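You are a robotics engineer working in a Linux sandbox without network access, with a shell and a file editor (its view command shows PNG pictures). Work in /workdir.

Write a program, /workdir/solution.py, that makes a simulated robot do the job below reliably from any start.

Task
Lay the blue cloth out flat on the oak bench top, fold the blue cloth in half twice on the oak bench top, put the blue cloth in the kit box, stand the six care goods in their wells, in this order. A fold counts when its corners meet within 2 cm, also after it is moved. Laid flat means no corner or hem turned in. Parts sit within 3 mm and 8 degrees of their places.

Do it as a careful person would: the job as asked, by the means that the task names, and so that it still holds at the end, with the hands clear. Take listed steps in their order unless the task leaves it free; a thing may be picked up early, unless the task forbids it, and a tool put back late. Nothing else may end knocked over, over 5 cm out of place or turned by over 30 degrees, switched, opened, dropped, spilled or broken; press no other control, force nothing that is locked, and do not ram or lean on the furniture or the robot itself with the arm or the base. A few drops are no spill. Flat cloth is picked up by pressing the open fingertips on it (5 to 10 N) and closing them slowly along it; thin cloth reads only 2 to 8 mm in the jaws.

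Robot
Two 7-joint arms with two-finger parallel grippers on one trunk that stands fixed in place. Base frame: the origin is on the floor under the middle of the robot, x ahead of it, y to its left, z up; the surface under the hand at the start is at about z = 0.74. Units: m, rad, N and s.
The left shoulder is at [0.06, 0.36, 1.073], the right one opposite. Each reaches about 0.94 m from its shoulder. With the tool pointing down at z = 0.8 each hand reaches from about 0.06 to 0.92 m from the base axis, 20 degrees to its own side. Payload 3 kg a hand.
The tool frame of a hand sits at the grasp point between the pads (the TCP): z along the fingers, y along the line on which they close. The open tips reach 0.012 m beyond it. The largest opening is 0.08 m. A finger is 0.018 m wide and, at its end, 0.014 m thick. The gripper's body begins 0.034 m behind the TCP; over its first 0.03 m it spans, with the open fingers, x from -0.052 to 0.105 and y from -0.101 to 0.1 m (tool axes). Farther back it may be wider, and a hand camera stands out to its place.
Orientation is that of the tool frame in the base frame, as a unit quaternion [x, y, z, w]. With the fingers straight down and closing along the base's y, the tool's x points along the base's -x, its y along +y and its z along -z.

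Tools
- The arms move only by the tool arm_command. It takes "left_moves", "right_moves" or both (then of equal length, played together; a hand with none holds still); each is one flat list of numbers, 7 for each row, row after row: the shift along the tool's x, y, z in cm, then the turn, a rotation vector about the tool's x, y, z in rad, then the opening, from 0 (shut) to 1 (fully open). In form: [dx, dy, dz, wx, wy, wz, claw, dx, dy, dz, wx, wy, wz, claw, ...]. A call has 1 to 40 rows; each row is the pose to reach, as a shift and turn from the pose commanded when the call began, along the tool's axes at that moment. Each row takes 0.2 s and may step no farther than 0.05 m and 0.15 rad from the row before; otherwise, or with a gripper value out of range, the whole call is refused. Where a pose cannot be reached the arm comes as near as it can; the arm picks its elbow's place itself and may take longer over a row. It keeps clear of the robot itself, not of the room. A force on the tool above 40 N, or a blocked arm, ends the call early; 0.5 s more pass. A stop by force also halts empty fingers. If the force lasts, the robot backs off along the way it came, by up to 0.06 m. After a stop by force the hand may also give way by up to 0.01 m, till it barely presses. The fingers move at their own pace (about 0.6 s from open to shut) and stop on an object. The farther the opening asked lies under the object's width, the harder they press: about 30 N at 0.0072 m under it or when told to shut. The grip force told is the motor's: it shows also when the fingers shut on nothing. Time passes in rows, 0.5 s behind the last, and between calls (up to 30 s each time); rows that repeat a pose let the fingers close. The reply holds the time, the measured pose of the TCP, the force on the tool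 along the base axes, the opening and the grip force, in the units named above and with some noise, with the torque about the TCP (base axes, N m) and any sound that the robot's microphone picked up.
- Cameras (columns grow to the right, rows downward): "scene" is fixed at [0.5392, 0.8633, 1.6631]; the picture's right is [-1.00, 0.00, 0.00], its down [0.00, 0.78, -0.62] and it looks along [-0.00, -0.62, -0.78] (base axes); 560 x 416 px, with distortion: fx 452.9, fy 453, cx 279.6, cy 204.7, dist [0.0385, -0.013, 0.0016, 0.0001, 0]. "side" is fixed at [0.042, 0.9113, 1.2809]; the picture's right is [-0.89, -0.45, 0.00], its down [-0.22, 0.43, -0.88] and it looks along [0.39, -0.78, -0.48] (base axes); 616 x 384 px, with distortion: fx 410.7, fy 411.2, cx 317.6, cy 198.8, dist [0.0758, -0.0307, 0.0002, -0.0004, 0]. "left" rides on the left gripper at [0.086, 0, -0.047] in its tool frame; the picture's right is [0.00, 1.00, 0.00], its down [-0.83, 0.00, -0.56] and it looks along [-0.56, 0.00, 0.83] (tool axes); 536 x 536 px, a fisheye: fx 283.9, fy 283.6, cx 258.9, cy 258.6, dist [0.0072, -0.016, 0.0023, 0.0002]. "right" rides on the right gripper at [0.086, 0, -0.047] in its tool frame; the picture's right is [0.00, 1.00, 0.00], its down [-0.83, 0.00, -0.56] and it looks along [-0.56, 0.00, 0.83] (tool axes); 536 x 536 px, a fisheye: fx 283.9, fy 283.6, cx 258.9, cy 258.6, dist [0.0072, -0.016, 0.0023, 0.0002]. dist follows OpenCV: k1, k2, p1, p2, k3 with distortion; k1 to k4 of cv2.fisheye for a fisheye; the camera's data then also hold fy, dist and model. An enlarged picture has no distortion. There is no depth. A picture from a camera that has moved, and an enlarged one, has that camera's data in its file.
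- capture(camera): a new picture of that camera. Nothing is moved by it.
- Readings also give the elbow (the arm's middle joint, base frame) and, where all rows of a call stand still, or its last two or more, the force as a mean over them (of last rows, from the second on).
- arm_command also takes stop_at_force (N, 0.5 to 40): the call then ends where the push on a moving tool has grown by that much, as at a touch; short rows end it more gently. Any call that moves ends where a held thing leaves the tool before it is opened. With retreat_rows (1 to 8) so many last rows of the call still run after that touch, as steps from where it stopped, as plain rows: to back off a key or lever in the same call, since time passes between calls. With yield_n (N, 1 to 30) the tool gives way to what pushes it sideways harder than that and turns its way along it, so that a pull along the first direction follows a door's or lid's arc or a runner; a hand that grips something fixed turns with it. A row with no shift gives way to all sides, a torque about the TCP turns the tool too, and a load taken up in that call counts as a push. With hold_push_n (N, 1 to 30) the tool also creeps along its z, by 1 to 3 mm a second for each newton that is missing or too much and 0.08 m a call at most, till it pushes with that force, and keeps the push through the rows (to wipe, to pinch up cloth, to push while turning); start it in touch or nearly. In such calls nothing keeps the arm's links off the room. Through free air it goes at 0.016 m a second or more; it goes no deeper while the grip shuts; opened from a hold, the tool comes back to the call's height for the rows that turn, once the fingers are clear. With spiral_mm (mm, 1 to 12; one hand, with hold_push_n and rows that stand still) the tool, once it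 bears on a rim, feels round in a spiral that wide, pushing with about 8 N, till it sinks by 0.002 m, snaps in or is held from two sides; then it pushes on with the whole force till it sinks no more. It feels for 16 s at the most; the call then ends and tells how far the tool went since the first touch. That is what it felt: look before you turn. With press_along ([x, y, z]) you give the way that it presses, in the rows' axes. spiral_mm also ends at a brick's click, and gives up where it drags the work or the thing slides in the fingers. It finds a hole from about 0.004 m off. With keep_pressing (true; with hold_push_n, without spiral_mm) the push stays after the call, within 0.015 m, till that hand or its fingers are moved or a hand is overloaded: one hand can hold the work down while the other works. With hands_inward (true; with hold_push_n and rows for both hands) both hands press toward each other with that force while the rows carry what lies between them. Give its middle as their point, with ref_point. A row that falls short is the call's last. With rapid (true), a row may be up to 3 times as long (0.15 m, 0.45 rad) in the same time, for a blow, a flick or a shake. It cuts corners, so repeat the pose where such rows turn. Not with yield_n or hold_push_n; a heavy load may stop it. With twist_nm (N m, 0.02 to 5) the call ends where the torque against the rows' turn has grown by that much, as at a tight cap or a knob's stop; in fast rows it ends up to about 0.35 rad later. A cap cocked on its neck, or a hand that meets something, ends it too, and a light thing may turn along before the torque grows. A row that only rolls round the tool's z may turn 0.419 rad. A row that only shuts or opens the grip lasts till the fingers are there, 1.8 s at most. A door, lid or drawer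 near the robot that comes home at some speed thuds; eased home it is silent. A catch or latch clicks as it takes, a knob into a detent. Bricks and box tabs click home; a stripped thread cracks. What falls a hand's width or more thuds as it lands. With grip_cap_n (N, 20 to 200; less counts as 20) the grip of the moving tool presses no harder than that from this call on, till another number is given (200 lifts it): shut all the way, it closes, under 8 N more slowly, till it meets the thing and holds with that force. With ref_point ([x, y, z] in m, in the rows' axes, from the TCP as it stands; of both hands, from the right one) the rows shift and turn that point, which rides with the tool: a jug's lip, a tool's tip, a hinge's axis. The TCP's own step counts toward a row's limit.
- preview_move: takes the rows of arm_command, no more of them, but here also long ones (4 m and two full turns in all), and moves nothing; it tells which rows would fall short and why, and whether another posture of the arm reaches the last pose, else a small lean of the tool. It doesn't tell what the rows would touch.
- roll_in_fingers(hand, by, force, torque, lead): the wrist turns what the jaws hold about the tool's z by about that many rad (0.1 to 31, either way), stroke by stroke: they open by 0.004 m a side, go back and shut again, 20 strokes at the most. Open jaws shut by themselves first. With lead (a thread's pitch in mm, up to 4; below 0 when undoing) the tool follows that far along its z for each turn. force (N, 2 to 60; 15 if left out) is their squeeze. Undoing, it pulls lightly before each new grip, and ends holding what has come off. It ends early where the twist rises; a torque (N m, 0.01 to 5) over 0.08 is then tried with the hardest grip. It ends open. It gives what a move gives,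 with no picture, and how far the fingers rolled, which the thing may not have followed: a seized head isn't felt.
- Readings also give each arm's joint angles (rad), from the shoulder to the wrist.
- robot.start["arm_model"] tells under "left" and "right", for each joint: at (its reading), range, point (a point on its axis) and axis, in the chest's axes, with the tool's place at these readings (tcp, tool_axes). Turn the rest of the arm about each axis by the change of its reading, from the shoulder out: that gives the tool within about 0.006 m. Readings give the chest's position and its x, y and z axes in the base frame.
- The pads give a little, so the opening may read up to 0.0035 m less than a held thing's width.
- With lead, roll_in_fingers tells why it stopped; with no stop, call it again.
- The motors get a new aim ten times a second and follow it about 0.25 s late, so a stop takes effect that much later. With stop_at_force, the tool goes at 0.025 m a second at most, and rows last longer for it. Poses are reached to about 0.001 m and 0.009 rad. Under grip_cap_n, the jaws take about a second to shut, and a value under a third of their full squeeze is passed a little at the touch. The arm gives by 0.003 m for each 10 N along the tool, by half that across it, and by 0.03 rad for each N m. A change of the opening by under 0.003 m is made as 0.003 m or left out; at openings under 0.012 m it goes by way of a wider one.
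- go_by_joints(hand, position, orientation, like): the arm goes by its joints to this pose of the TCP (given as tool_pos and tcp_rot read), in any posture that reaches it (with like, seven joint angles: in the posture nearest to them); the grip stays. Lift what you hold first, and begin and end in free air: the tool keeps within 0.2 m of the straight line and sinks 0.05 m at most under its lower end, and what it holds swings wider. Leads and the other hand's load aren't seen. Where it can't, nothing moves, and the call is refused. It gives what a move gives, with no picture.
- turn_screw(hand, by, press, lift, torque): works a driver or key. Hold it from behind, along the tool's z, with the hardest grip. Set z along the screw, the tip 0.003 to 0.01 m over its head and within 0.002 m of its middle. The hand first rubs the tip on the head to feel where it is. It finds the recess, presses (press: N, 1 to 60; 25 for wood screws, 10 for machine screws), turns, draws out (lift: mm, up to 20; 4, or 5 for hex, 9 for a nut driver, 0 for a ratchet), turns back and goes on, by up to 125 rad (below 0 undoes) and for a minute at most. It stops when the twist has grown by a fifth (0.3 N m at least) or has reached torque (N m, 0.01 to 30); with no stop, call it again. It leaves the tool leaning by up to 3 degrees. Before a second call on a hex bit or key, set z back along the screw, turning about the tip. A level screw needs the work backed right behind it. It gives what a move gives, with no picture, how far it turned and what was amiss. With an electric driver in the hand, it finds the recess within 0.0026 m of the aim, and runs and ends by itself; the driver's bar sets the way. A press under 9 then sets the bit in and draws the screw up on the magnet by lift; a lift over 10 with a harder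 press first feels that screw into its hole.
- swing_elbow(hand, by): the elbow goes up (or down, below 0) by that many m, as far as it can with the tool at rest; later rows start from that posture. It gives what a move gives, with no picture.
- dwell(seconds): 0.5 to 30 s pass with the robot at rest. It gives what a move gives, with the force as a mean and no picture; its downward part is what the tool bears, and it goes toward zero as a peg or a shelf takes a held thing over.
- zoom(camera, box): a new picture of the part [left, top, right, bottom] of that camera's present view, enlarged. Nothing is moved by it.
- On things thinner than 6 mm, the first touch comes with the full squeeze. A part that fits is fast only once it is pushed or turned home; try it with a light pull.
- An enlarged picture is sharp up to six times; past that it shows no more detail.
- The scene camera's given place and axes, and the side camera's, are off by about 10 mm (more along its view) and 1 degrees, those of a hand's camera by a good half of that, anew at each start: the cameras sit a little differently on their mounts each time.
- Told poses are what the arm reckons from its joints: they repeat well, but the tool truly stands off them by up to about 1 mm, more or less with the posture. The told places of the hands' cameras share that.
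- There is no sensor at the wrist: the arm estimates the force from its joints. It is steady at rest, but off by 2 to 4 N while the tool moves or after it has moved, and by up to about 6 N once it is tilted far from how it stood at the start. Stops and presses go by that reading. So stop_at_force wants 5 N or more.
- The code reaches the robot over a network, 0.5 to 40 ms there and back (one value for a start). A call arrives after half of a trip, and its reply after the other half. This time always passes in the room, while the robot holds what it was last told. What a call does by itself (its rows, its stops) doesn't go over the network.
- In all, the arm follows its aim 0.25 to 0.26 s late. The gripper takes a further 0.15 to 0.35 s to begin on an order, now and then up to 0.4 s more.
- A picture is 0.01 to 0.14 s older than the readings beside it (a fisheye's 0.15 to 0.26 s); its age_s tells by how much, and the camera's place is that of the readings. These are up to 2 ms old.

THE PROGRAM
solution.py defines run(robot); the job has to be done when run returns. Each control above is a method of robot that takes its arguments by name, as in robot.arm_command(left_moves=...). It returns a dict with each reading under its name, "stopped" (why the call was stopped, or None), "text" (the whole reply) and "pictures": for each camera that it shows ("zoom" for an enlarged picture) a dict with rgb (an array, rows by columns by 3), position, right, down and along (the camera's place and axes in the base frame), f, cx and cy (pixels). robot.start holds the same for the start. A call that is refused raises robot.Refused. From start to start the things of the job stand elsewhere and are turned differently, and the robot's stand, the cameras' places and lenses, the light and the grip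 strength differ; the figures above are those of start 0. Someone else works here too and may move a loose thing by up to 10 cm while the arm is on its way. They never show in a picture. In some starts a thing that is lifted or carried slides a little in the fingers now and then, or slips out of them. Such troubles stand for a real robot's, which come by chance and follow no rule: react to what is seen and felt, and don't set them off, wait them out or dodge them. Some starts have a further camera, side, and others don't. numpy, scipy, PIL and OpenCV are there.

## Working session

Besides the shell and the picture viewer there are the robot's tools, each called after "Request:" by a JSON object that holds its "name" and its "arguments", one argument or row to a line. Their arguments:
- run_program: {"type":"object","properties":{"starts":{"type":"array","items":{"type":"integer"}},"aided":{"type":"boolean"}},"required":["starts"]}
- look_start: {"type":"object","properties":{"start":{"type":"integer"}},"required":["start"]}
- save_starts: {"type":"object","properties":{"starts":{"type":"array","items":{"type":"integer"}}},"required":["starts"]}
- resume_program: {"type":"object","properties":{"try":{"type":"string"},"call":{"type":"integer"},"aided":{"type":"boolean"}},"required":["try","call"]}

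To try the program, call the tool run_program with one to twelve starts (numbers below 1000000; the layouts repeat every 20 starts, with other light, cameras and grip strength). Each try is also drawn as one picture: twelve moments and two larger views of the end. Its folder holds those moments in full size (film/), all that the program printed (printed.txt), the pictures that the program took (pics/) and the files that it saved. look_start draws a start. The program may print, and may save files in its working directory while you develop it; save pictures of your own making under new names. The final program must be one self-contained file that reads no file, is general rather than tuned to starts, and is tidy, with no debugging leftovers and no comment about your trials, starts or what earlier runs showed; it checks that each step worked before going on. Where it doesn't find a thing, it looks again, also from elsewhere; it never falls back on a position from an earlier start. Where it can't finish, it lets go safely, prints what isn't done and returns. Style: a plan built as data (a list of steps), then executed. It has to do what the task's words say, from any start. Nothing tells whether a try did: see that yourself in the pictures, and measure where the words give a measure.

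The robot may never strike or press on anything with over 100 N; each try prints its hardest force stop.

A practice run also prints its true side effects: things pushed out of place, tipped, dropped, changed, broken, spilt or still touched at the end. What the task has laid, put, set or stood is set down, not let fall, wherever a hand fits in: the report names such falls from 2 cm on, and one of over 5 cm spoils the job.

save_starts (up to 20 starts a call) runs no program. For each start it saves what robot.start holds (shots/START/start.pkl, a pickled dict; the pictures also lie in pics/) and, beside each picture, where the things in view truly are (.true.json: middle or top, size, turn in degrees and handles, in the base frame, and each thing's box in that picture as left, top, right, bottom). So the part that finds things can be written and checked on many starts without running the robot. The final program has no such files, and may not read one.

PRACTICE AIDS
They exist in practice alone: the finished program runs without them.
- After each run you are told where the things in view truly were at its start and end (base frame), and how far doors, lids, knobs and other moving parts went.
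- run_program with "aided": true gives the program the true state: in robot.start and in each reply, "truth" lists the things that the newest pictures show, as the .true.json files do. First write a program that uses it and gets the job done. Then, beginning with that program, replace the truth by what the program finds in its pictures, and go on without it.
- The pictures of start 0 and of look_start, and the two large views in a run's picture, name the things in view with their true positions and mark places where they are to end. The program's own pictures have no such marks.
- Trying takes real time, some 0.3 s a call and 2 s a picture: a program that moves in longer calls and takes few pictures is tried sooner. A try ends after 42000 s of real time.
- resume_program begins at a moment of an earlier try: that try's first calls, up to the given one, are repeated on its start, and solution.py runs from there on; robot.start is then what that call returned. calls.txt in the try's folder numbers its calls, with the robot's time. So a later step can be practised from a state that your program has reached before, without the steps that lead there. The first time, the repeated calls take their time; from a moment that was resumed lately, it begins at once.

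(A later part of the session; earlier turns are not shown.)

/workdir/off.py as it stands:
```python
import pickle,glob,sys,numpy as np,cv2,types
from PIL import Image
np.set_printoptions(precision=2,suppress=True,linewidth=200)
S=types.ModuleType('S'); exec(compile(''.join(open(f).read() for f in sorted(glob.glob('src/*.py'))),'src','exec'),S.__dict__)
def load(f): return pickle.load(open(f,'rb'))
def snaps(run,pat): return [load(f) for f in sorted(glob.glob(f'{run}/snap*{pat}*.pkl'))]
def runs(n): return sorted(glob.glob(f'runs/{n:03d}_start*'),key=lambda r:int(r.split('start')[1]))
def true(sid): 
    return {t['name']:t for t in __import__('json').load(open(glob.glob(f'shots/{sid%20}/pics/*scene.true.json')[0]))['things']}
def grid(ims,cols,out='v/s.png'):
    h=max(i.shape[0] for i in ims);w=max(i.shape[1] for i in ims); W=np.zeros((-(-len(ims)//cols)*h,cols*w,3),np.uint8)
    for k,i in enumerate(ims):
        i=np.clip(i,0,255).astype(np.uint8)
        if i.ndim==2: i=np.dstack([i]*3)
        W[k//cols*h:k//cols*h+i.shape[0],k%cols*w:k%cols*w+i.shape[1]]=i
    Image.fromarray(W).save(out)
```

```bash
cd /workdir && cat src/e_room.py src/f_goods.py
```

```text
# ---------------------------------------------------------------- what is where

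BAY_FROM_WELLS = 0.145          # from the middle of the wells to the middle of the cloth's compartment
BAY_SIDE = 0.182
BOX_TOP_Z = 0.766


class Room:
    """The bench, the box, the goods and the bystanders, as last seen."""

    def __init__(self, arms):
        self.arms = arms
        self.edges = None           # near x, far x, right y, left y
        self.wells = {}             # good -> place of its well
        self.bay = None             # middle of the cloth's compartment
        self.goods = {}             # good -> place
        self.seated = set()
        self.bystanders = np.zeros((0, 4))
        self.work = None            # middle of the square on which the cloth is worked

    def survey(self):
        """Looks over the bench with both hands, and calibrates their cameras on its edges."""
        arms = self.arms
        views = {h: [arms.look(h)] for h in HANDS}
        for x, y, yaw, height in ((0.54, 0.30, 0.0, 0.42), (0.62, 0.24, np.pi / 2, 0.29), (0.53, 0.26, np.pi, 0.39)):
            arms.travel({h: view_pose(h, (x, y * SIDE[h]), -SIDE[h] * yaw, height) for h in HANDS}, rest=1)
            for h in HANDS:
                views[h].append(arms.look(h))
        arms.mount, self.edges = calibrate(views)
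        arms.walls = (self.edges[1] + 0.005, self.edges[2] - 0.005)
        views = views["left"] + views["right"]
        self.measure_box(self.find_box(views[4:]))
        self.look_for_goods(views)
        self.bystanders = self.find_bystanders(views)
        left_of_box = self.bay[1] + BAY_SIDE / 2 + 0.055 + CLOTH_SIDE / 2
        self.work = np.array([max(self.edges[0] + 0.04 + CLOTH_SIDE / 2, 0.55), max(left_of_box, 0.08)])

    def look_down(self, xy, yaw, height, lean=0.3):
        """A picture of the right hand's camera from over this place."""
        self.arms.reach(view_pose("right", xy, yaw, height, lean), within=0.06, rest=1)
        return self.arms.look("right")

    def find_box(self, views):
        """Roughly where the wells are, in these views or else in closer ones."""
        closer = (self.look_down((self.edges[0] + x, y), 0.0, 0.27) for y in (-0.4, -0.2, 0.0) for x in (0.2, 0.35))
        for view in chain(views, closer):
            wells = find_wells(view, self.edges[[0, 2]], self.edges[[1, 3]], 0.001)
            if len(wells) >= 4:
                return np.median(wells[:, :2], axis=0)
        raise Trouble("the wells are not in view")

    def measure_box(self, around):
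        """Looks at the wells from several sides, which also refines the right camera's mount."""
        arms, views, sightings = self.arms, [], []
        arms.park_left()
        for yaw, back in ((np.pi, 0.0), (np.pi / 2, 0.0), (0.0, 0.0), (0.0, 0.07), (np.pi / 4, 0.02), (2.3, 0.04)):
            arms.reach(pitched(around - back * unit(yaw), 0.91, yaw, 0), within=0.06, rest=1)
            view = arms.look("right")
            wells = find_wells(view, around - 0.22, around + 0.22)
            if len(wells) == len(GOODS):
                around = wells[:, :2].mean(0)
                views.append(view)
                sightings.append(wells)
            if len(views) == 4:
                break
        if len(views) < 3:
            raise Trouble("the six wells were not seen from several sides")
        arms.mount["right"], places = refine_mount(views, sightings, arms.mount["right"])
        self.wells = dict(zip(sorted(GOODS, key=lambda good: good.width), places))
        across = np.linalg.svd(places - places.mean(0))[2][1]
        bays = places.mean(0) + BAY_FROM_WELLS * np.array([across, -across])
        colours = sum(warmth(view.sample(view.colour, at_height(bays[None], BENCH_Z))[0]) for view in views)
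        self.bay = bays[np.argmin(colours)]

    def find_bystanders(self, views, grain=0.005):
        """Posts round whatever hides the oak from every view, besides the cloth, the box and the goods."""
        low, high = self.edges[[0, 2]] + 0.02, self.edges[[1, 3]] - 0.02
        plans = np.array([view.plan(low, high, BENCH_Z, grain) for view in views])
        oak = (warmth(plans) > 0.12) & (warmth(plans) < 0.42)
        blue = (warmth(plans) < -0.12) & (plans[..., 1] > plans[..., 0])
        disc = cv2.getStructuringElement(cv2.MORPH_ELLIPSE, (9, 9))
        cloth = cv2.dilate((~oak.any(0) & (blue.sum(0) > 1)).astype(np.uint8), disc)
        hidden = cv2.morphologyEx((~oak.any(0) & (cloth == 0)).astype(np.uint8), cv2.MORPH_OPEN, disc)
        known = np.array([self.bay, self.wells_middle(), *self.goods.values()])
        rims = [rim[::2] for rim, _ in outlines(hidden, low, grain) if norm(rim.mean(0) - known).min() > 0.08]
        return np.array([[*xy, 0.006, BENCH_Z + 0.10] for rim in rims for xy in rim]).reshape(-1, 4)

    def wells_middle(self):
        return np.mean(list(self.wells.values()), axis=0)

    def box_heading(self):
        return heading(self.wells_middle() - self.bay)

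    def follow_box(self, view, least=1):
        """Moves the box, as remembered, onto the empty wells in this view. Returns how far, or None if too few show."""
        seen = find_wells(view, self.wells_middle() - 0.2, self.wells_middle() + 0.2)
        empty = [good for good in GOODS if good not in self.seated]
        known = np.array([self.wells[good] for good in empty]).reshape(-1, 2)
        alike = np.abs(seen[:, 2:] - [good.width + WELL_PLAY for good in empty]) < 0.003
        options = []
        for (i, k), turn in product(np.argwhere(alike), np.arange(-0.6, 0.61, 0.02)):
            moved = turned(known - known[k], turn) + seen[i, :2]
            near = alike * np.maximum(0.005 - norm(seen[:, None, :2] - moved), 0)
            change = 0.01 * norm(moved - known).mean() + 0.005 * abs(turn)
            options.append((near.sum() - change, turn, np.argwhere(near > 0).tolist()))
        _, turn, pairs = max(options, default=(0, 0, []))
        if len(pairs) < least:
            return None
        now, before = (places[index, :2] for places, index in zip((seen, known), np.transpose(pairs)))

        def follow(xy):
            return turned(xy - before.mean(0), turn) + now.mean(0)

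        self.bay = follow(self.bay)
        self.wells = {good: follow(xy) for good, xy in self.wells.items()}
        self.wells.update({empty[k]: seen[i, :2] for i, k in pairs})
        self.goods.update({good: self.wells[good] for good in self.seated})
        return norm(now - before).max()

    def look_at_box(self):
        """Finds the box again while its wells are empty."""
        for yaw, height in ((np.pi / 2, 0.26), (0.0, 0.36), (np.pi, 0.36)):
            if self.follow_box(self.look_down(self.wells_middle(), yaw, height), least=4) is not None:
                return
        raise Trouble("the box is not to be seen")

    def look_for_goods(self, views, goods=GOODS):
        """Updates the places of the goods that these views show; returns those that they don't."""
        found = {good: find_good(views, good, self.edges) for good in goods}
        self.goods.update({good: xy for good, xy in found.items() if xy is not None})
        return [good for good, xy in found.items() if xy is None]

    def overview(self, good):
        """Looks for the loose goods from high up, and from elsewhere too, until this one has been seen."""
        near, (_, y) = self.edges[0], self.wells_middle()
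        last = self.goods.get(good, self.bay)
        self.arms.park_left()
        for xy, yaw, height in (((max(near + 0.22, 0.5), y + 0.05), 0.0, 0.37), ((near + 0.25, y + 0.3), 0.0, 0.37),
                                (last - [0.08, 0], 0.0, 0.26), ((near + 0.15, y + 0.1), np.pi / 2, 0.37),
                                (last + [0, 0.08], np.pi / 2, 0.26), ((near + 0.3, y - 0.05), np.pi, 0.37)):
            view = self.look_down(xy, yaw, height, 0.4)
            if good not in self.look_for_goods([view], [g for g in GOODS if g not in self.seated]):
                return
        raise Trouble(f"the {good.name} is not to be seen")

    def beyond_box(self, xy):
        """How far outside the box's rim that is; below 0 inside."""
        along, across = turned(xy - self.bay, -self.box_heading())
        return max(abs(across), -along, along - 0.11) - 0.097

    def by_box(self, xy):
        """Whether a fallen good there may rest on the box, or lean on it."""
        return self.beyond_box(xy) < 0.03

    def floors_at(self, xy):
        """The heights on which a good may stand about there."""
        in_bay = (xy - self.bay) @ unit(self.box_heading()) < BAY_SIDE / 2
        inside = [BENCH_Z + 0.005, BENCH_Z + 0.012] if in_bay else [WELL_FLOOR_Z, INSERT_Z]
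        return [BENCH_Z] * int(self.beyond_box(xy) > -0.008) + inside * int(self.beyond_box(xy) < 0.003)

    def floor_under(self, good, point):
        """The height down to which the fingers may go at this point on the axis of a fallen good."""
        posts = self.posts(but=good)
        tops = posts[(norm(posts[:, :2] - point[:2]) < 0.015) & (posts[:, 3] < point[2] + 0.004), 3]
        seen = point[2] - good.width / 2 + 0.002
        raised = self.by_box(point[:2]) and seen > tops.max(initial=BENCH_Z) + 0.005
        return seen if raised else tops.max(initial=BENCH_Z)

    def posts(self, but=None):
        """Everything that stands on the bench, as upright posts."""
        rows = [[*xy, good.width / 2, BENCH_Z + good.height + 0.004 * (good in self.seated)]
                for good, xy in self.goods.items() if good != but]
        for u, v in product(np.arange(-0.09, 0.201, 0.01), np.arange(-0.09, 0.091, 0.01)):
            rim = max(-u, abs(v), u - 0.11) > 0.085
            if rim or u > 0.085:
                rows.append([*(self.bay + turned((u, v), self.box_heading())), 0.006, BOX_TOP_Z if rim else INSERT_Z])
        return np.concatenate([rows, self.bystanders])

    def clearance(self, pose, but=None):
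        posts = self.posts(but)
        return clearance(pose, posts[norm(posts[:, :2] - xy_of(pose)) < 0.16], self.arms.walls)

    def goods_clearance(self, pose):
        posts = self.posts()
        return clearance(pose, posts[posts[:, 3] > BOX_TOP_Z], self.arms.walls)

    def in_cloths_way(self, xy):
        """Whether a good there would stand on the work square, or between it and the box."""
        return xy[1] > self.work[1] - 0.26 or (abs(xy[0] - self.bay[0]) < 0.12 and xy[1] > self.bay[1] - 0.09)


# ---------------------------------------------------------------- handling the goods

HOVER_Z = 0.88
GENTLY = 0.025                  # m a row, with a good in the fingers
PITCHES = (0, -0.1, -0.2, -0.32, -0.45, -0.56, 0.15, 0.3, 0.45, 0.56)
YAWS = np.arange(-2.5, 2.51, 0.2)       # from the middle of the wrist's range

# span: of the good between the fingers; height: of the TCP over the floor; across: from the yaw to a lying good's axis
Hold = namedtuple("Hold", "good span height pitch across", defaults=(None,))


def standing_holds(good):
    """On the body, yet high enough for the fingertips to clear the box."""
    return [Hold(good, good.width, max(0.035, good.height - 0.030) + 0.007 * abs(pitch), pitch) for pitch in PITCHES]


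def lying_holds(good):
    """By the sides, or by the ends."""
    return [Hold(good, good.height if quarter % 2 else good.width, max(good.width / 2, 0.0145) + 0.004 * abs(pitch),
                 pitch, quarter * np.pi / 2)
            for quarter, pitch in product(range(4), (0, -0.2, 0.2, -0.4, 0.35, -0.55, 0.45, -0.7))]


def raising_holds(good):
    """A slanting hold on a lying good, and the same hold once the good stands: the hand leans as far as it can."""
    height = min(good.width / 2 + 0.009, 0.025)
    lying = np.arctan2(0.034, 0.052) + np.arcsin((height - 0.0015) / np.hypot(0.034, 0.052))
    upright = np.pi / 2 - lying - 0.05
    from_foot = max(0.105 * np.sin(upright) - 0.034 * np.cos(upright) + 0.003, 0.035)
    return Hold(good, good.width, height, -lying, 0.0), Hold(good, good.width, from_foot, upright)


def pose_for(hold, xy, floor, yaw):
    yaw = wrap(yaw, middle_yaw("right", xy))
    return pitched(xy, floor + hold.height, yaw, hold.pitch, min(hold.span + 0.016, FULL_GAP))


def comes_down_to(pose):
    return in_reach("right", pose) and in_reach("right", pose._replace(z=CLEAR_Z))


class Goods:
    """Picks the care goods up with the right hand and sets them down again."""

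    def __init__(self, arms, room):
        self.arms, self.room = arms, room
        self.hold = None            # how the last good was gripped
        self.missed = []            # the poses in which a grip has failed since then

    def misses_like(self, pose):
        return sum(norm(np.subtract(pose, other)[:6] * [12, 12, 0, 0.5, 1, 1]) < 0.17 for other in self.missed)

    def best_pose(self, options, xy, floor, axis=UP):
        """Of these holds and yaws for a good at xy, the roomiest and plainest: its pose, the hold and the room."""
        middle, posts = middle_yaw("right", xy), self.room.posts(but=options[0][0].good)
        posts = posts[(norm(posts[:, :2] - xy) < 0.16) & (np.abs(posts[:, 3] - floor) > 0.001)]
        rated = []
        for hold, yaw in options:
            pose = pose_for(hold, xy, floor, yaw)
            if comes_down_to(pose):
                free = clearance(pose, posts, self.arms.walls)
                cost = (0.012 * abs(hold.pitch) + 0.001 * abs(pose.yaw - middle + 0.6) + 0.2 * hold.span
                        + 0.004 * self.misses_like(pose) + 0.015 * np.abs(turned(axis[:2], -yaw)).min())
                rated.append((min(free, 0.012) - cost - (free < 0.001), pose, hold, free))
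        if not rated:
            raise Trouble(f"no pose reaches the {options[0][0].good.name}")
        return max(rated, key=lambda option: option[0])[1:]

    def any_yaw(self, holds, xy, floor):
        return self.best_pose(list(product(holds, middle_yaw("right", xy) + YAWS)), xy, floor)

    def sight_pose(self, pose):
        """A hovering pose, as the given one is turned, with the camera as nearly over it as can be."""
        hover = pose._replace(z=HOVER_Z)
        ahead = 0.13 * np.tan(max(pitch_of(pose) - 0.1, 0.0))
        offset = rotation_of(hover).apply(CAMERA_ON_TOOL)[:2] + ahead * unit(pose.yaw)
        for share in (1.0, 0.7, 0.4):
            moved = shifted(hover, -share * offset)
            if in_reach("right", moved) and clearance(moved, self.room.bystanders, self.arms.walls) > 0.015:
                return moved
        return hover

    def find(self, good):
        """Looks at the good from close by, aslant and from above, and tells how it stands or lies."""
        arms, room = self.arms, self.room
        for _ in range(3):
            room.overview(good)
            pose, *_ = self.any_yaw(standing_holds(good), room.goods[good], max(room.floors_at(room.goods[good])))
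            arms.reach(pose._replace(z=CLEAR_Z), rest=1)
            aslant = arms.look("right")
            unseen = room.look_for_goods([aslant], [good])
            xy = room.goods[good]
            if not unseen and norm(xy - xy_of(pose)) < 0.03:
                arms.go({"right": [self.sight_pose(shifted(pose, xy - xy_of(pose)))]}, rest=1)
                placement = locate([aslant, arms.look("right")], good, xy, room.floors_at(xy), room.by_box(xy))
                if placement.fit > 0.3:
                    room.goods[good] = middle_of_good(good, placement)[:2]
                    return placement
            self.missed.append(pose)
        raise Trouble(f"the {good.name} was not where it had been seen")

    def hover_over(self, good, placement, pose):
        """Brings the open fingers just over the good; returns the pose, moved to where the good is seen from there."""
        arms = self.arms
        ends = placement.foot[2] + np.array([0, good.height]) * placement.axis[2]
        over = pose._replace(z=ends.max() + good.width / 2 * norm(placement.axis[:2]) + TIP + 0.014)
        if abs(pose.yaw - arms.pose("right").yaw) > 0.6:
            arms.reach(over, rest=1)
        else:
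            arms.go({"right": arms.route("right", over)[1:]}, rest=1)
        seen = fit_level([Silhouette(arms.look("right"), good, middle_of_good(good, placement))], placement)
        along, across = turned((seen.foot - placement.foot)[:2], -pose.yaw)
        sure = 1.0 if stands(placement) else 0.5
        if seen.fit < 0.6 * sure * placement.fit or np.hypot(along * sure, across) > 0.01:
            raise Trouble(f"the {good.name} was not where it had been seen")
        return shifted(pose, turned((0.7 * along * sure ** 2, 0.7 * across), pose.yaw))

    def grip(self, placement, pose, hold):
        arms = self.arms
        self.missed.append(pose)
        pose = self.hover_over(hold.good, placement, pose)
        if stands(placement):
            arms.go({"right": [pose]}, step=0.012, rest=1)
        elif self.lower(pose, arms.pose("right").z) > max(0.006, 0.4 * hold.good.width):
            raise Trouble(f"the fingers do not fit round the {hold.good.name}")
        else:
            arms.move({"right": [pose._replace(z=max(pose.z, arms.pose("right").z + 0.002))]})
        arms.set_gap(["right"], 0.0)
        self.hold = hold
        self.check_hold()
        self.missed = []
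        arms.go({"right": [arms.pose("right")._replace(z=CLEAR_Z)]}, step=GENTLY)
        self.check_hold()

    def pick(self, good, placement):
        """Picks the good up as it stands or lies; one that leans, by its sides and nearer its upper end."""
        middle, slope = middle_of_good(good, placement), placement.axis[2]
        if stands(placement):
            pose, hold, free = self.any_yaw(standing_holds(good), middle[:2], placement.foot[2])
        else:
            point = middle + 0.3 * good.height * slope * placement.axis
            holds = [hold for hold in lying_holds(good) if abs(slope) < 0.2 or hold.span == good.width]
            options = [(hold, heading(placement.axis) - hold.across + askew) for hold in holds
                       for askew in ((0, -0.2, 0.2, -0.4, 0.4) if hold.span == good.width else (0,))]
            pose, hold, free = self.best_pose(options, point[:2], self.room.floor_under(good, point), placement.axis)
        if free < (0.001 if stands(placement) else -0.004):
            raise Trouble(f"there is no room round the {good.name}")
        self.grip(placement, pose, hold)

    def is_holding(self):
        arms = self.arms
        return self.hold and arms.asked_gap["right"] == 0 and -0.007 < arms.gap("right") - self.hold.span < 0.004

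    def check_hold(self):
        if not self.is_holding():
            raise Trouble(f"the {self.hold.good.name} is not in the fingers")

    def lower(self, pose, from_z):
        """Lowers the hand towards the pose until something touches; returns how high above the pose that was."""
        arms = self.arms
        arms.go({"right": [pose._replace(z=from_z)]}, step=GENTLY, rest=1)
        arms.go({"right": [pose._replace(z=from_z)]})
        arms.move({"right": [pose._replace(z=pose.z - 0.001)]}, step=0.0025, rest=1, stop_at_force=6)
        return arms.pose("right").z - pose.z

    def release(self):
        arms, hold = self.arms, self.hold
        pose = arms.pose("right")._replace(gap=min(hold.span + 0.016, FULL_GAP))
        if self.room.clearance(pose, but=hold.good) < 0.003:
            pose = pose._replace(gap=hold.span + 0.009)
        arms.set_gap(["right"], pose.gap)
        arms.go({"right": [pose._replace(z=pose.z + 0.04)]}, step=0.015)
        arms.go({"right": [pose._replace(z=CLEAR_Z)]})
        self.room.goods[hold.good] = xy_of(pose)

    def set_down(self, pose):
        """Carries the held good there, lowers it onto the bench and lets go."""
        pose = pose._replace(z=pose.z - 0.002, gap=0.0)
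        self.arms.reach(pose._replace(z=CLEAR_Z), step=GENTLY)
        self.check_hold()
        if self.lower(pose, pose.z + 0.04) > 0.008:
            self.lower(pose, self.arms.pose("right").z + 0.002)
        self.check_hold()
        self.release()

    def set_aside(self):
        """Sets the held good down beside the box, out of the cloth's way."""
        room = self.room
        spots = np.array(list(product(np.arange(room.edges[0] + 0.05, room.edges[1] - 0.12, 0.01),
                                      np.arange(room.edges[2] + 0.13, room.bay[1] + 0.02, 0.01))))
        xy = self.freest(spots[(norm(spots - room.bay) > 0.15) & (np.abs(norm(spots - SHOULDER["right"][:2]) - 0.55) < 0.19)])
        self.set_down(self.any_yaw([self.hold], xy, BENCH_Z)[0])

    def freest(self, spots):
        """Of these spots, one with room round it."""
        room = self.room
        if not len(spots):
            raise Trouble("there is no free spot in reach")
        posts = room.posts(but=self.hold.good)
        free = (norm(spots[:, None] - posts[:, :2]) - posts[:, 2] + 0.04 * (posts[:, 3] <= BOX_TOP_Z)).min(1)
        return spots[np.argmax(np.minimum(free, 0.10) + 0.3 * np.minimum(spots[:, 0] - room.edges[0], 0.10)
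                               + 0.1 * np.minimum(norm(spots - room.bay), 0.22)
                               - 0.02 * norm(spots - room.wells[self.hold.good]))]

    def set_in_the_open(self, yaws):
        """Sets the held good down left of the box, far out, where the hand can lean most; yaws are from the way out."""
        room, shoulder = self.room, SHOULDER["right"][:2]
        for radius in (0.76, 0.72, 0.68, 0.62, 0.55):
            spots = [xy for xy in shoulder + radius * unit(np.arange(0.3, 0.95, 0.05)).T
                     if room.edges[0] + 0.1 < xy[0] < room.edges[1] - 0.15 and xy[1] > room.bay[1]
                     and room.beyond_box(xy) > 0.12]
            if spots:
                xy = self.freest(np.array(spots))
                options = [(self.hold, yaw) for yaw in heading(xy - shoulder) + np.array(yaws)
                           if comes_down_to(pose_for(self.hold, xy, BENCH_Z, yaw))]
                if options:
                    return self.set_down(self.best_pose(options[:2], xy, BENCH_Z)[0])
        raise Trouble("there is no free spot in reach")

    def raise_up(self, good, placement):
        """Stands a fallen good up; if it does not lie right for that, only lays it down so that it does."""
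        lying, upright = raising_holds(good)
        xy = (placement.foot + upright.height * placement.axis)[:2]
        pose = pose_for(lying, xy, BENCH_Z, heading(placement.axis))
        outward = unit(heading(xy - SHOULDER["right"][:2]))
        if (not self.room.by_box(xy) and placement.axis[:2] @ outward < -0.5 and comes_down_to(pose)
                and self.room.clearance(pose, but=good) > 0.001 and self.misses_like(pose) < 2):
            self.grip(placement, pose, lying)
            self.hold = upright
            self.set_in_the_open((0, -0.4, 0.4))
        else:
            self.pick(good, placement)
            self.set_in_the_open([np.pi + turn - self.hold.across for turn in (-0.5, -0.65, -0.15)])

    def aim_at_well(self, good):
        """Looks at the well and at the good in the fingers; returns the pose that seats the good."""
        arms, room = self.arms, self.room
        for attempt in range(4):
            pose = self.any_yaw([self.hold], room.wells[good], WELL_FLOOR_Z)[0]._replace(gap=0.0)
            arms.reach(self.sight_pose(pose)._replace(z=CLEAR_Z + 0.08 * (attempt % 2)), step=GENTLY, rest=1)
            self.check_hold()
            view, foot = arms.look("right"), arms.pose("right")[:3] - self.hold.height * UP
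            moved, held = room.follow_box(view), fit_slide(view, good, foot)
            if held.fit < 0.55:
                raise Trouble(f"the {good.name} has shifted in the fingers")
            if moved is not None and moved < 0.01 and attempt % 2 == 0:
                return shifted(pose, room.wells[good] - xy_of(pose), max(foot[2] - held.foot[2] - 0.003, 0.0))
        raise Trouble(f"the well of the {good.name} is not to be seen")

    def seat(self, good):
        """Stands the held good in its well, feeling for it if the foot meets the rim."""
        arms = self.arms
        pose = self.aim_at_well(good)
        if self.room.clearance(pose._replace(gap=good.width + 0.009), but=good) < 0.0005:
            raise Trouble(f"there is no room round the well of the {good.name}")
        arms.go({"right": [pose._replace(z=CLEAR_Z)]}, step=GENTLY)
        bottom = pose.z - 0.001
        self.lower(pose._replace(z=bottom), bottom + INSERT_Z - WELL_FLOOR_Z + 0.026)
        for attempt in range(5):
            self.check_hold()
            here = arms.pose("right")
            if here.z - bottom < 0.009:
                self.release()
                self.room.seated.add(good)
                return
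            if here.z - bottom < 0.024 and attempt % 2 == 0:
                down = rotation_of(here).inv().apply(-UP)
                arms.move({"right": [here]}, rest=1, hold_push_n=10, spiral_mm=4, press_along=[float(v) for v in down])
            else:
                self.lower(here._replace(z=bottom), here.z + 0.002)
        raise Trouble(f"the {good.name} did not go into its well")

    def clear_away(self, good):
        """Sets the good aside if it is in the cloth's way."""
        room = self.room
        if good not in room.goods or self.hold and self.hold.good == good:
            room.overview(good)
        if room.in_cloths_way(room.goods[good]):
            self.pick(good, self.find(good))
            self.set_aside()

    def stand_in_well(self, good):
        room = self.room
        for _ in range(5):
            if good in room.seated:
                return
            placement = self.find(good)
            if not stands(placement):
                self.raise_up(good, placement)
            elif norm(room.goods[good] - room.wells[good]) < 0.007 and placement.foot[2] < INSERT_Z - 0.008:
                room.seated.add(good)
            else:
                self.pick(good, placement)
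                return self.seat(good)
        raise Trouble(f"the {good.name} does not stay upright")

    def check_all(self):
        """Looks into the box once more, from two sides: no well may be empty and no good elsewhere."""
        room = self.room
        middle = room.wells_middle()
        views = [room.look_down(middle + [shift, 0], 0.0, 0.28) for shift in (0.03, -0.11)]
        empty = [find_wells(view, middle - 0.12, middle + 0.12)[:, :2] for view in views]
        for good, well in room.wells.items():
            xy = find_good(views, good, room.edges)
            if all((norm(wells - well) < 0.006).any() for wells in empty) or xy is not None and norm(xy - well) > 0.04:
                room.seated.discard(good)
        if len(room.seated) < len(GOODS):
            raise Trouble("not every good stands in its well")

    def let_go(self):
        """Rises, and sets what the fingers hold down on the bench: beside the box, else wherever the hand is."""
        arms = self.arms
        if arms.asked_gap["right"] == 0 and arms.pose("right").z < 0.81 and self.missed:
            arms.set_gap(["right"], self.missed[-1].gap)
        arms.move({"right": [arms.pose("right")._replace(z=max(arms.pose("right").z, CLEAR_Z))]}, step=GENTLY)
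        for put_down in (self.set_aside, self.set_down_here):
            if self.hold and arms.asked_gap["right"] == 0 and arms.gap("right") > 0.005:
                with suppress(Trouble):
                    put_down()

    def set_down_here(self):
        self.lower(self.arms.pose("right")._replace(z=BENCH_Z + self.hold.height), CLEAR_Z)
        self.release()
```

```bash
cd /workdir && ls runs | tail -22 | tr '\n' ' ' && cat sumrun.sh lg.sh t27.py && for s in 66 69 72 70; do echo == $s; grep -E "SHAPE|^LAY|^SMOOTH|^TOW|TROUBLE|FAILED" runs/053_start$s/log.txt | cut -c1-125 | sed -e 's/\[array.*//' | head -32; done
```

```text
051_start70 051_start72 051_start77 052_start65 053_start60 053_start61 053_start62 053_start63 053_start64 053_start65 053_start66 053_start68 053_start69 053_start70 053_start72 053_start77 054_start62 055_start62 056_start62 057_start62 058_start62 059_start62 #!/bin/bash
# sumrun.sh RUN : cloth history per start
for d in runs/$1_start*; do f=$d/log.txt; echo "== ${d#*start} $(grep -h VARIANT $f | cut -c9-) real=$(grep -o 'real=[0-9]*' $f | tail -1 | cut -c6-)"; python3 - $f <<'PY'
import sys,re,numpy as np
o=[]
for l in open(sys.argv[1]):
    w=l.split()
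    if l.startswith('SHAPE'):
        if w[1]=='end': continue
        if w[1].isdigit(): o.append(w[3][1:4])
        else:
            c=np.array(eval(l[l.index('[['):])); D=np.linalg.norm(c[:,None]-c,axis=2)
            m=D.max() if w[1]!='f1' else np.sort(D,axis=1)[:,1].max()
            o.append(f"\n   {w[1]} {l[l.index('frame')+6:l.index('|')].strip()} GAP={m:.0f}")
    elif l.startswith(('SMOOTH','LAY ','TOW','TROUBLE')): o.append({'SM':'s','LA':'L','TO':'T','TR':'!'}[l[:2]]+('o' if w[1]=='True' else ''))
print('  ',' '.join(o))
PY
done
#!/bin/sh
# lg.sh RUN START : non-call lines of a log
grep -v '^#\|^left_\|^right_\|^left\|^righ' runs/$1_start$2/log.txt | sed 's/np.float64//g; s/Pose(.*yaw=(\(.\{5\}\).*lean_x=(\(.\{5\}\).*lean_y=(\(.\{5\}\).*gap[^)]*)/yaw \1 \2 \3/' | cut -c1-${3:-170}
from off import *
# t27.py cols px run/start:n,n : crops round the cloth
cols=int(sys.argv[1]); N=int(sys.argv[2]); ims=[]
for a in sys.argv[3:]:
    r,_,ns=a.partition(':'); run=f'runs/{r.replace("/","_start")}'
    for n in ns.split(','):
        f=glob.glob(run+f'/snap{int(n):03d}*.pkl')[0]; d=load(f); pic=d['pic']; p=np.ascontiguousarray(pic['rgb'])
        q=p.astype(int); m=S.largest_blob((q[...,2]>q[...,0]+35)&(q[...,1]>q[...,0]+18)); ys,xs=np.nonzero(m); cx,cy=(xs.min()+xs.max())/2,(ys.min()+ys.max())/2; h=max(np.ptp(xs),np.ptp(ys))*.65+8
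        k=N/2/h; M=np.array([[k,0,N/2-k*cx],[0,k,N/2-k*cy]]); p=cv2.warpAffine(p,M,(N,N),flags=cv2.INTER_CUBIC)
        if d['cloth'] and d['mount'] is not None:
            for u in S.View(pic,d['mount']).pixels(np.array(d['cloth']['own_corners'])): cv2.circle(p,tuple(np.int32(M@np.r_[u,1]).tolist()),3,(255,0,0),-1)
        cv2.putText(p,f'{r}:{n}',(4,14),0,.5,(255,255,0),1); ims.append(p)
grid(ims,cols)
== 66
SHAPE 0 area 0.234 frame [166 182] miss 63 | open 0.24 top 0.796 [ 81  58 173 145  99 115] [[-62, 13], [11, -21], [-14, -74],
LAY False 0 
SHAPE 1 area 0.607 frame [258 276] miss 70 | open 0.61 top 0.769 [205  58 261 283 263 237] [[-157, 57], [1, -74], [41, -116],
LAY False 0 
SHAPE 2 area 0.808 frame [274 281] miss 60 | open 0.83 top 0.758 [218 252 270 275 392 319] [[-118, -152], [96, -110], [147, 1
LAY False 0 
SHAPE 3 area 0.857 frame [279 287] miss 41 [266 243 268 254] [333 393] | open 0.87 top 0.764 [244 272 260 261 400 330] [[-130
SMOOTH [-17, -4, 6, 7] 
SHAPE 4 area 0.858 frame [275 290] miss 23 [261 272 268 263] [390 363] | open 0.88 top 0.754 [275 272 269 262 369 393] [[-132
SMOOTH [-3, -5, -3, -1] 
SHAPE 5 area 0.939 frame [282 288] miss 13 [269 281 279 278] [385 399] | open 0.97 top 0.752 [284 284 283 273 406 388] [[-144
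SMOOTH [-3, -3, -4, 5] 
SHAPE 6 area 0.949 frame [287 287] miss 10 [279 279 278 278] [387 402] | open 0.97 top 0.746 [284 283 284 283 393 408] [[-139
SHAPE f1 area 0.476 frame [144 288] miss 7 | open 0.49 top 0.763 [  5 285   6 288 283 290] [[-1, -142], [1, -144], [1, 141], 
SHAPE f2 area 0.257 frame [148 151] miss 10 | open 0.26 top 0.765 [ 7 17 28  5 24 12] [[-3, 6], [2, 1], [7, -16], [-7, 9]]
SHAPE turn area 0.286 frame [148 208] miss 44 | open 0.29 top 0.769 [45 57 67 22 88 36] [[30, 21], [-15, 15], [-35, -39], [19
FAILED could not bring the cloth's corners together: the quarters do not lie on each other
SHAPE 7 area 0.283 frame [146 208] miss 43 | open 0.29 top 0.769 [45 57 67 22 88 36] [[30, 21], [-15, 15], [-35, -39], [19, 2
LAY False 0 
SHAPE 8 area 0.332 frame [156 258] miss 66 | open 0.34 top 0.776 [141  68 157  89 197  94] [[-85, 54], [37, -14], [102, -11],
LAY False 0 
SHAPE 9 area 0.503 frame [165 323] miss 44 | open 0.51 top 0.765 [195 210 282  95 335 209] [[-16, 139], [-98, -39], [47, -191
LAY False 0 
SHAPE 10 area 0.872 frame [283 284] miss 42 [241 276 264 270] [349 394] | open 0.89 top 0.764 [275 240 281 267 398 353] [[-14
SMOOTH [4, 3, 2, 2] 
SHAPE 11 area 0.917 frame [279 291] miss 15 [272 280 274 273] [399 379] | open 0.94 top 0.748 [278 273 285 280 383 405] [[-13
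SMOOTH [2, 1, 7, 3] 
SHAPE 12 area 0.956 frame [283 288] miss 8 [278 280 281 279] [401 390] | open 0.98 top 0.75 [282 282 287 284 405 396] [[-146,
SHAPE f1 area 0.488 frame [142 288] miss 7 | open 0.51 top 0.756 [287   7 287   7 292 282] [[-2, 146], [-2, -141], [2, -146],
SHAPE f2 area 0.257 frame [146 155] miss 14 | open 0.27 top 0.763 [16 12 19 12 28  6] [[-5, 13], [0, -3], [10, -11], [-4, 1]]
SHAPE turn area 0.261 frame [151 182] miss 46 | open 0.27 top 0.779 [24 98 20 68 88 79] [[37, -9], [46, 14], [-51, 0], [-31, 
FAILED could not bring the cloth's corners together: the quarters do not lie on each other
== 69
SHAPE 0 area 0.297 frame [162 243] miss 82 | open 0.31 top 0.789 [ 97 147 215 144 240 109] [[-70, 81], [-17, 0], [14, -144], 
LAY False 0 
SHAPE 1 area 0.367 frame [164 411] miss 140 | open 0.37 top 0.769 [212 268 259 201 388  18] [[-54, 180], [75, 13], [-77, -208
LAY False 0 
SHAPE 2 area 0.766 frame [278 297] miss 73 | open 0.75 top 0.767 [272 213 262 281 397 323] [[-162, 135], [-85, -126], [128, -
LAY False 0 
TROUBLE while spreading the cloth: the cloth is not in the fingers
SHAPE 3 area 0.724 frame [270 295] miss 75 | open 0.72 top 0.766 [263 214 260 274 400 307] [[-167, 127], [-77, -120], [137, -
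LAY False 1 
TROUBLE while spreading the cloth: the left hand fell short
SHAPE 4 area 0.724 frame [269 296] miss 75 | open 0.72 top 0.766 [263 214 260 274 400 307] [[-167, 127], [-77, -120], [137, -
LAY False 2 
SHAPE 5 area 0.892 frame [281 283] miss 20 [264 272 271 269] [394 366] | open 0.89 top 0.757 [270 268 271 268 398 363] [[-145
SMOOTH [-7, -4, -3, 0] 
SHAPE 6 area 0.971 frame [288 290] miss 10 [283 284 280 278] [394 402] | open 0.96 top 0.749 [283 283 282 277 394 401] [[-142
SMOOTH [-3, 0, 1, 2] 
SHAPE 7 area 0.979 frame [286 291] miss 7 [284 285 282 282] [404 397] | open 0.97 top 0.749 [284 283 284 282 405 395] [[-146,
SHAPE f1 area 0.493 frame [145 291] miss 5 | open 0.49 top 0.762 [ 11 284   7 286 288 282] [[-3, -145], [1, -140], [5, 144], 
SHAPE f2 area 0.261 frame [149 149] miss 6 | open 0.25 top 0.761 [17 18  8  7 13 18] [[-4, 5], [1, -12], [6, 3], [-2, 5]]
SHAPE turn area 0.336 frame [170 234] miss 63 | open 0.33 top 0.778 [146   7 138  31 147 138] [[49, 58], [-55, -44], [-55, -4
FAILED could not bring the cloth's corners together: the quarters do not lie on each other
SHAPE 8 area 0.337 frame [171 234] miss 63 | open 0.33 top 0.778 [146   7 138  31 147 138] [[49, 58], [-55, -44], [-55, -45],
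LAY False 0 
SHAPE 9 area 0.631 frame [240 303] miss 100 | open 0.62 top 0.771 [202 185 265 204 364 215] [[-68, 161], [-77, -39], [33, -18
LAY False 0 
SHAPE 10 area 0.907 frame [281 293] miss 53 [275 275 272 238] [345 402] | open 0.9 top 0.763 [230 243 274 269 401 308] [[-146
SMOOTH [-8, -1, 7, -2] 
SHAPE 11 area 0.65 frame [269 278] miss 70 | open 0.64 top 0.774 [211 225 236 246 382 251] [[-143, 127], [-86, -75], [127, -1
LAY False 1 
TROUBLE while spreading the cloth: the left hand fell short
SHAPE 12 area 0.65 frame [263 284] miss 74 | open 0.64 top 0.774 [211 225 236 246 382 251] [[-143, 127], [-86, -75], [127, -1
LAY False 2 
== 72
SHAPE 0 area 0.322 frame [188 205] miss 68 | open 0.32 top 0.799 [ 80  68 188 166 131 133] [[-70, 34], [-9, -18], [-14, -85],
TOW False 
SHAPE 1 area 0.31 frame [161 215] miss 51 | open 0.31 top 0.782 [ 79  89 175  86 163  97] [[-32, 58], [-11, -15], [-9, -104],
LAY False 0 
SHAPE 2 area 0.855 frame [280 292] miss 33 [280 262 238 281] [368 381] | open 0.84 top 0.767 [278 277 263 232 381 359] [[-122
SMOOTH [1, 13, -3, 4] 
SHAPE 3 area 0.88 frame [283 296] miss 40 [283 272 246 275] [357 402] | open 0.87 top 0.762 [272 280 277 230 403 342] [[-129,
SMOOTH [0, 11, -1, -1] 
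SHAPE 4 area 0.865 frame [280 282] miss 27 [280 280 266 248] [368 391] | open 0.85 top 0.759 [279 279 269 223 369 372] [[-114
LAY False 0 
SHAPE 5 area 0.829 frame [277 283] miss 29 [279 266 279 225] [367 376] | open 0.83 top 0.776 [276 264 281 224 365 375] [[-123
SMOOTH [-6, 12, 5, 10] 
SHAPE 6 area 0.942 frame [280 300] miss 21 [282 278 280 265] [374 407] | open 0.93 top 0.747 [280 278 279 279 384 407] [[-153
SMOOTH [1, 2, 4, 2] 
SHAPE 7 area 0.948 frame [286 289] miss 12 [282 282 282 262] [394 390] | open 0.95 top 0.751 [280 281 283 280 405 390] [[-161
SMOOTH [1, -1, 7, 1] 
SHAPE 8 area 0.984 frame [288 290] miss 15 [288 284 282 269] [392 403] | open 0.98 top 0.748 [284 283 285 285 403 402] [[-162
SMOOTH [0, 1, 6, 2] 
SHAPE 9 area 0.953 frame [288 289] miss 13 [281 281 285 264] [396 390] | open 0.95 top 0.751 [279 281 284 279 404 390] [[-161
LAY False 0 
SHAPE 10 area 0.897 frame [286 287] miss 42 [286 282 220 267] [384 360] | open 0.89 top 0.777 [274 284 282 213 357 384] [[-90
SMOOTH [1, 6, 7, 7] 
SHAPE 11 area 0.899 frame [280 303] miss 30 [276 279 277 263] [410 363] | open 0.89 top 0.752 [275 278 275 263 407 364] [[-13
SMOOTH [5, 1, 2, 4] 
SHAPE 12 area 1.012 frame [290 291] miss 4 [288 287 285 289] [405 408] | open 1.0 top 0.747 [286 285 285 284 403 403] [[-139,
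SHAPE f1 area 0.514 frame [145 295] miss 6 | open 0.5 top 0.753 [288   9 285   3 286 287] [[-3, 144], [0, -144], [3, -142], [
SHAPE f2 area 0.271 frame [148 157] miss 10 | open 0.27 top 0.766 [16 14 17 12 27  9] [[1, 13], [-5, -2], [2, -14], [0, 3]]
SHAPE turn area 0.25 frame [152 177] miss 37 | open 0.24 top 0.769 [41 55 21 59 76 35] [[21, -37], [22, 5], [-31, 20], [-13, 
FAILED could not bring the cloth's corners together: the quarters do not lie on each other
SHAPE 13 area 0.251 frame [153 176] miss 38 | open 0.24 top 0.769 [41 55 21 59 76 35] [[21, -37], [22, 5], [-31, 20], [-13, 1
LAY False 0 
SHAPE 14 area 0.471 frame [228 228] miss 62 | open 0.47 top 0.771 [112 119 104 205 146 218] [[-75, 64], [34, 90], [38, -28], 
== 70
SHAPE 0 area 0.287 frame [158 221] miss 68 | open 0.29 top 0.794 [ 88  63 147 154 147 117] [[-87, 3], [-3, -24], [44, -63], [
LAY False 0 
SHAPE 1 area 0.431 frame [225 281] miss 165 | open 0.43 top 0.767 [144 172 242 199 240  83] [[-87, 92], [30, 8], [-48, -144],
LAY False 0 
SHAPE 2 area 0.781 frame [279 280] miss 67 | open 0.77 top 0.761 [246 197 264 278 366 324] [[-157, 114], [-80, -120], [117, -
LAY False 0 
SHAPE 3 area 0.763 frame [266 277] miss 36 | open 0.76 top 0.772 [240 228 266 205 333 331] [[-96, 125], [-119, -114], [108, -
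LAY False 1 
SHAPE 4 area 0.772 frame [267 279] miss 42 | open 0.76 top 0.776 [238 212 273 215 331 333] [[-100, 124], [-112, -114], [99, -
LAY False 2 
SHAPE 5 area 0.789 frame [269 279] miss 42 | open 0.77 top 0.772 [251 209 269 233 349 332] [[-114, 134], [-107, -117], [101, 
LAY False 3 
TROUBLE while spreading the cloth: the cloth is not in the fingers
SHAPE 6 area 0.773 frame [268 278] miss 34 | open 0.76 top 0.772 [265 221 271 237 362 342] [[-114, 143], [-114, -122], [106, 
LAY False 4 
SHAPE 7 area 0.871 frame [282 282] miss 35 [281 279 223 270] [378 366] | open 0.86 top 0.771 [265 269 278 222 357 373] [[-100
SMOOTH [-4, -6, 10, 24] 
SHAPE 8 area 0.843 frame [277 279] miss 29 [245 277 271 239] [361 368] | open 0.83 top 0.762 [249 268 275 202 333 365] [[-94,
SMOOTH [21, -3, -2, 10] 
SHAPE 9 area 0.909 frame [285 293] miss 35 [282 282 282 247] [369 403] | open 0.9 top 0.765 [273 273 281 244 357 399] [[-115,
SMOOTH [8, 1, -3, 9] 
SHAPE 10 area 0.909 frame [285 298] miss 29 [284 282 266 280] [377 409] | open 0.9 top 0.756 [276 276 282 264 403 373] [[-142
SMOOTH [-1, 1, 4, 8] 
SHAPE 11 area 0.975 frame [289 290] miss 7 [285 287 284 278] [400 402] | open 0.96 top 0.756 [281 278 285 276 394 398] [[-142
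SHAPE f1 area 0.506 frame [145 290] miss 6 | open 0.51 top 0.754 [289  10 284   5 286 287] [[-3, 144], [0, -145], [2, -142], 
SHAPE f2 area 0.26 frame [149 155] miss 10 | open 0.26 top 0.767 [20 13 30  3 30 20] [[-3, 12], [-3, -8], [6, -17], [-2, 12]]
SHAPE turn area 0.293 frame [170 196] miss 52 | open 0.29 top 0.778 [ 67 103  26  39  54 101] [[14, -11], [45, 49], [-39, -10
FAILED could not bring the cloth's corners together: the quarters do not lie on each other
SHAPE 12 area 0.293 frame [169 198] miss 54 | open 0.29 top 0.778 [ 67 103  26  39  54 101] [[14, -11], [45, 49], [-39, -10],
LAY False 0 
SHAPE 13 area 0.379 frame [137 339] miss 90 | open 0.38 top 0.777 [152 176 133 154  43 305] [[-13, -10], [-140, 72], [25, 11]
LAY False 0 
```

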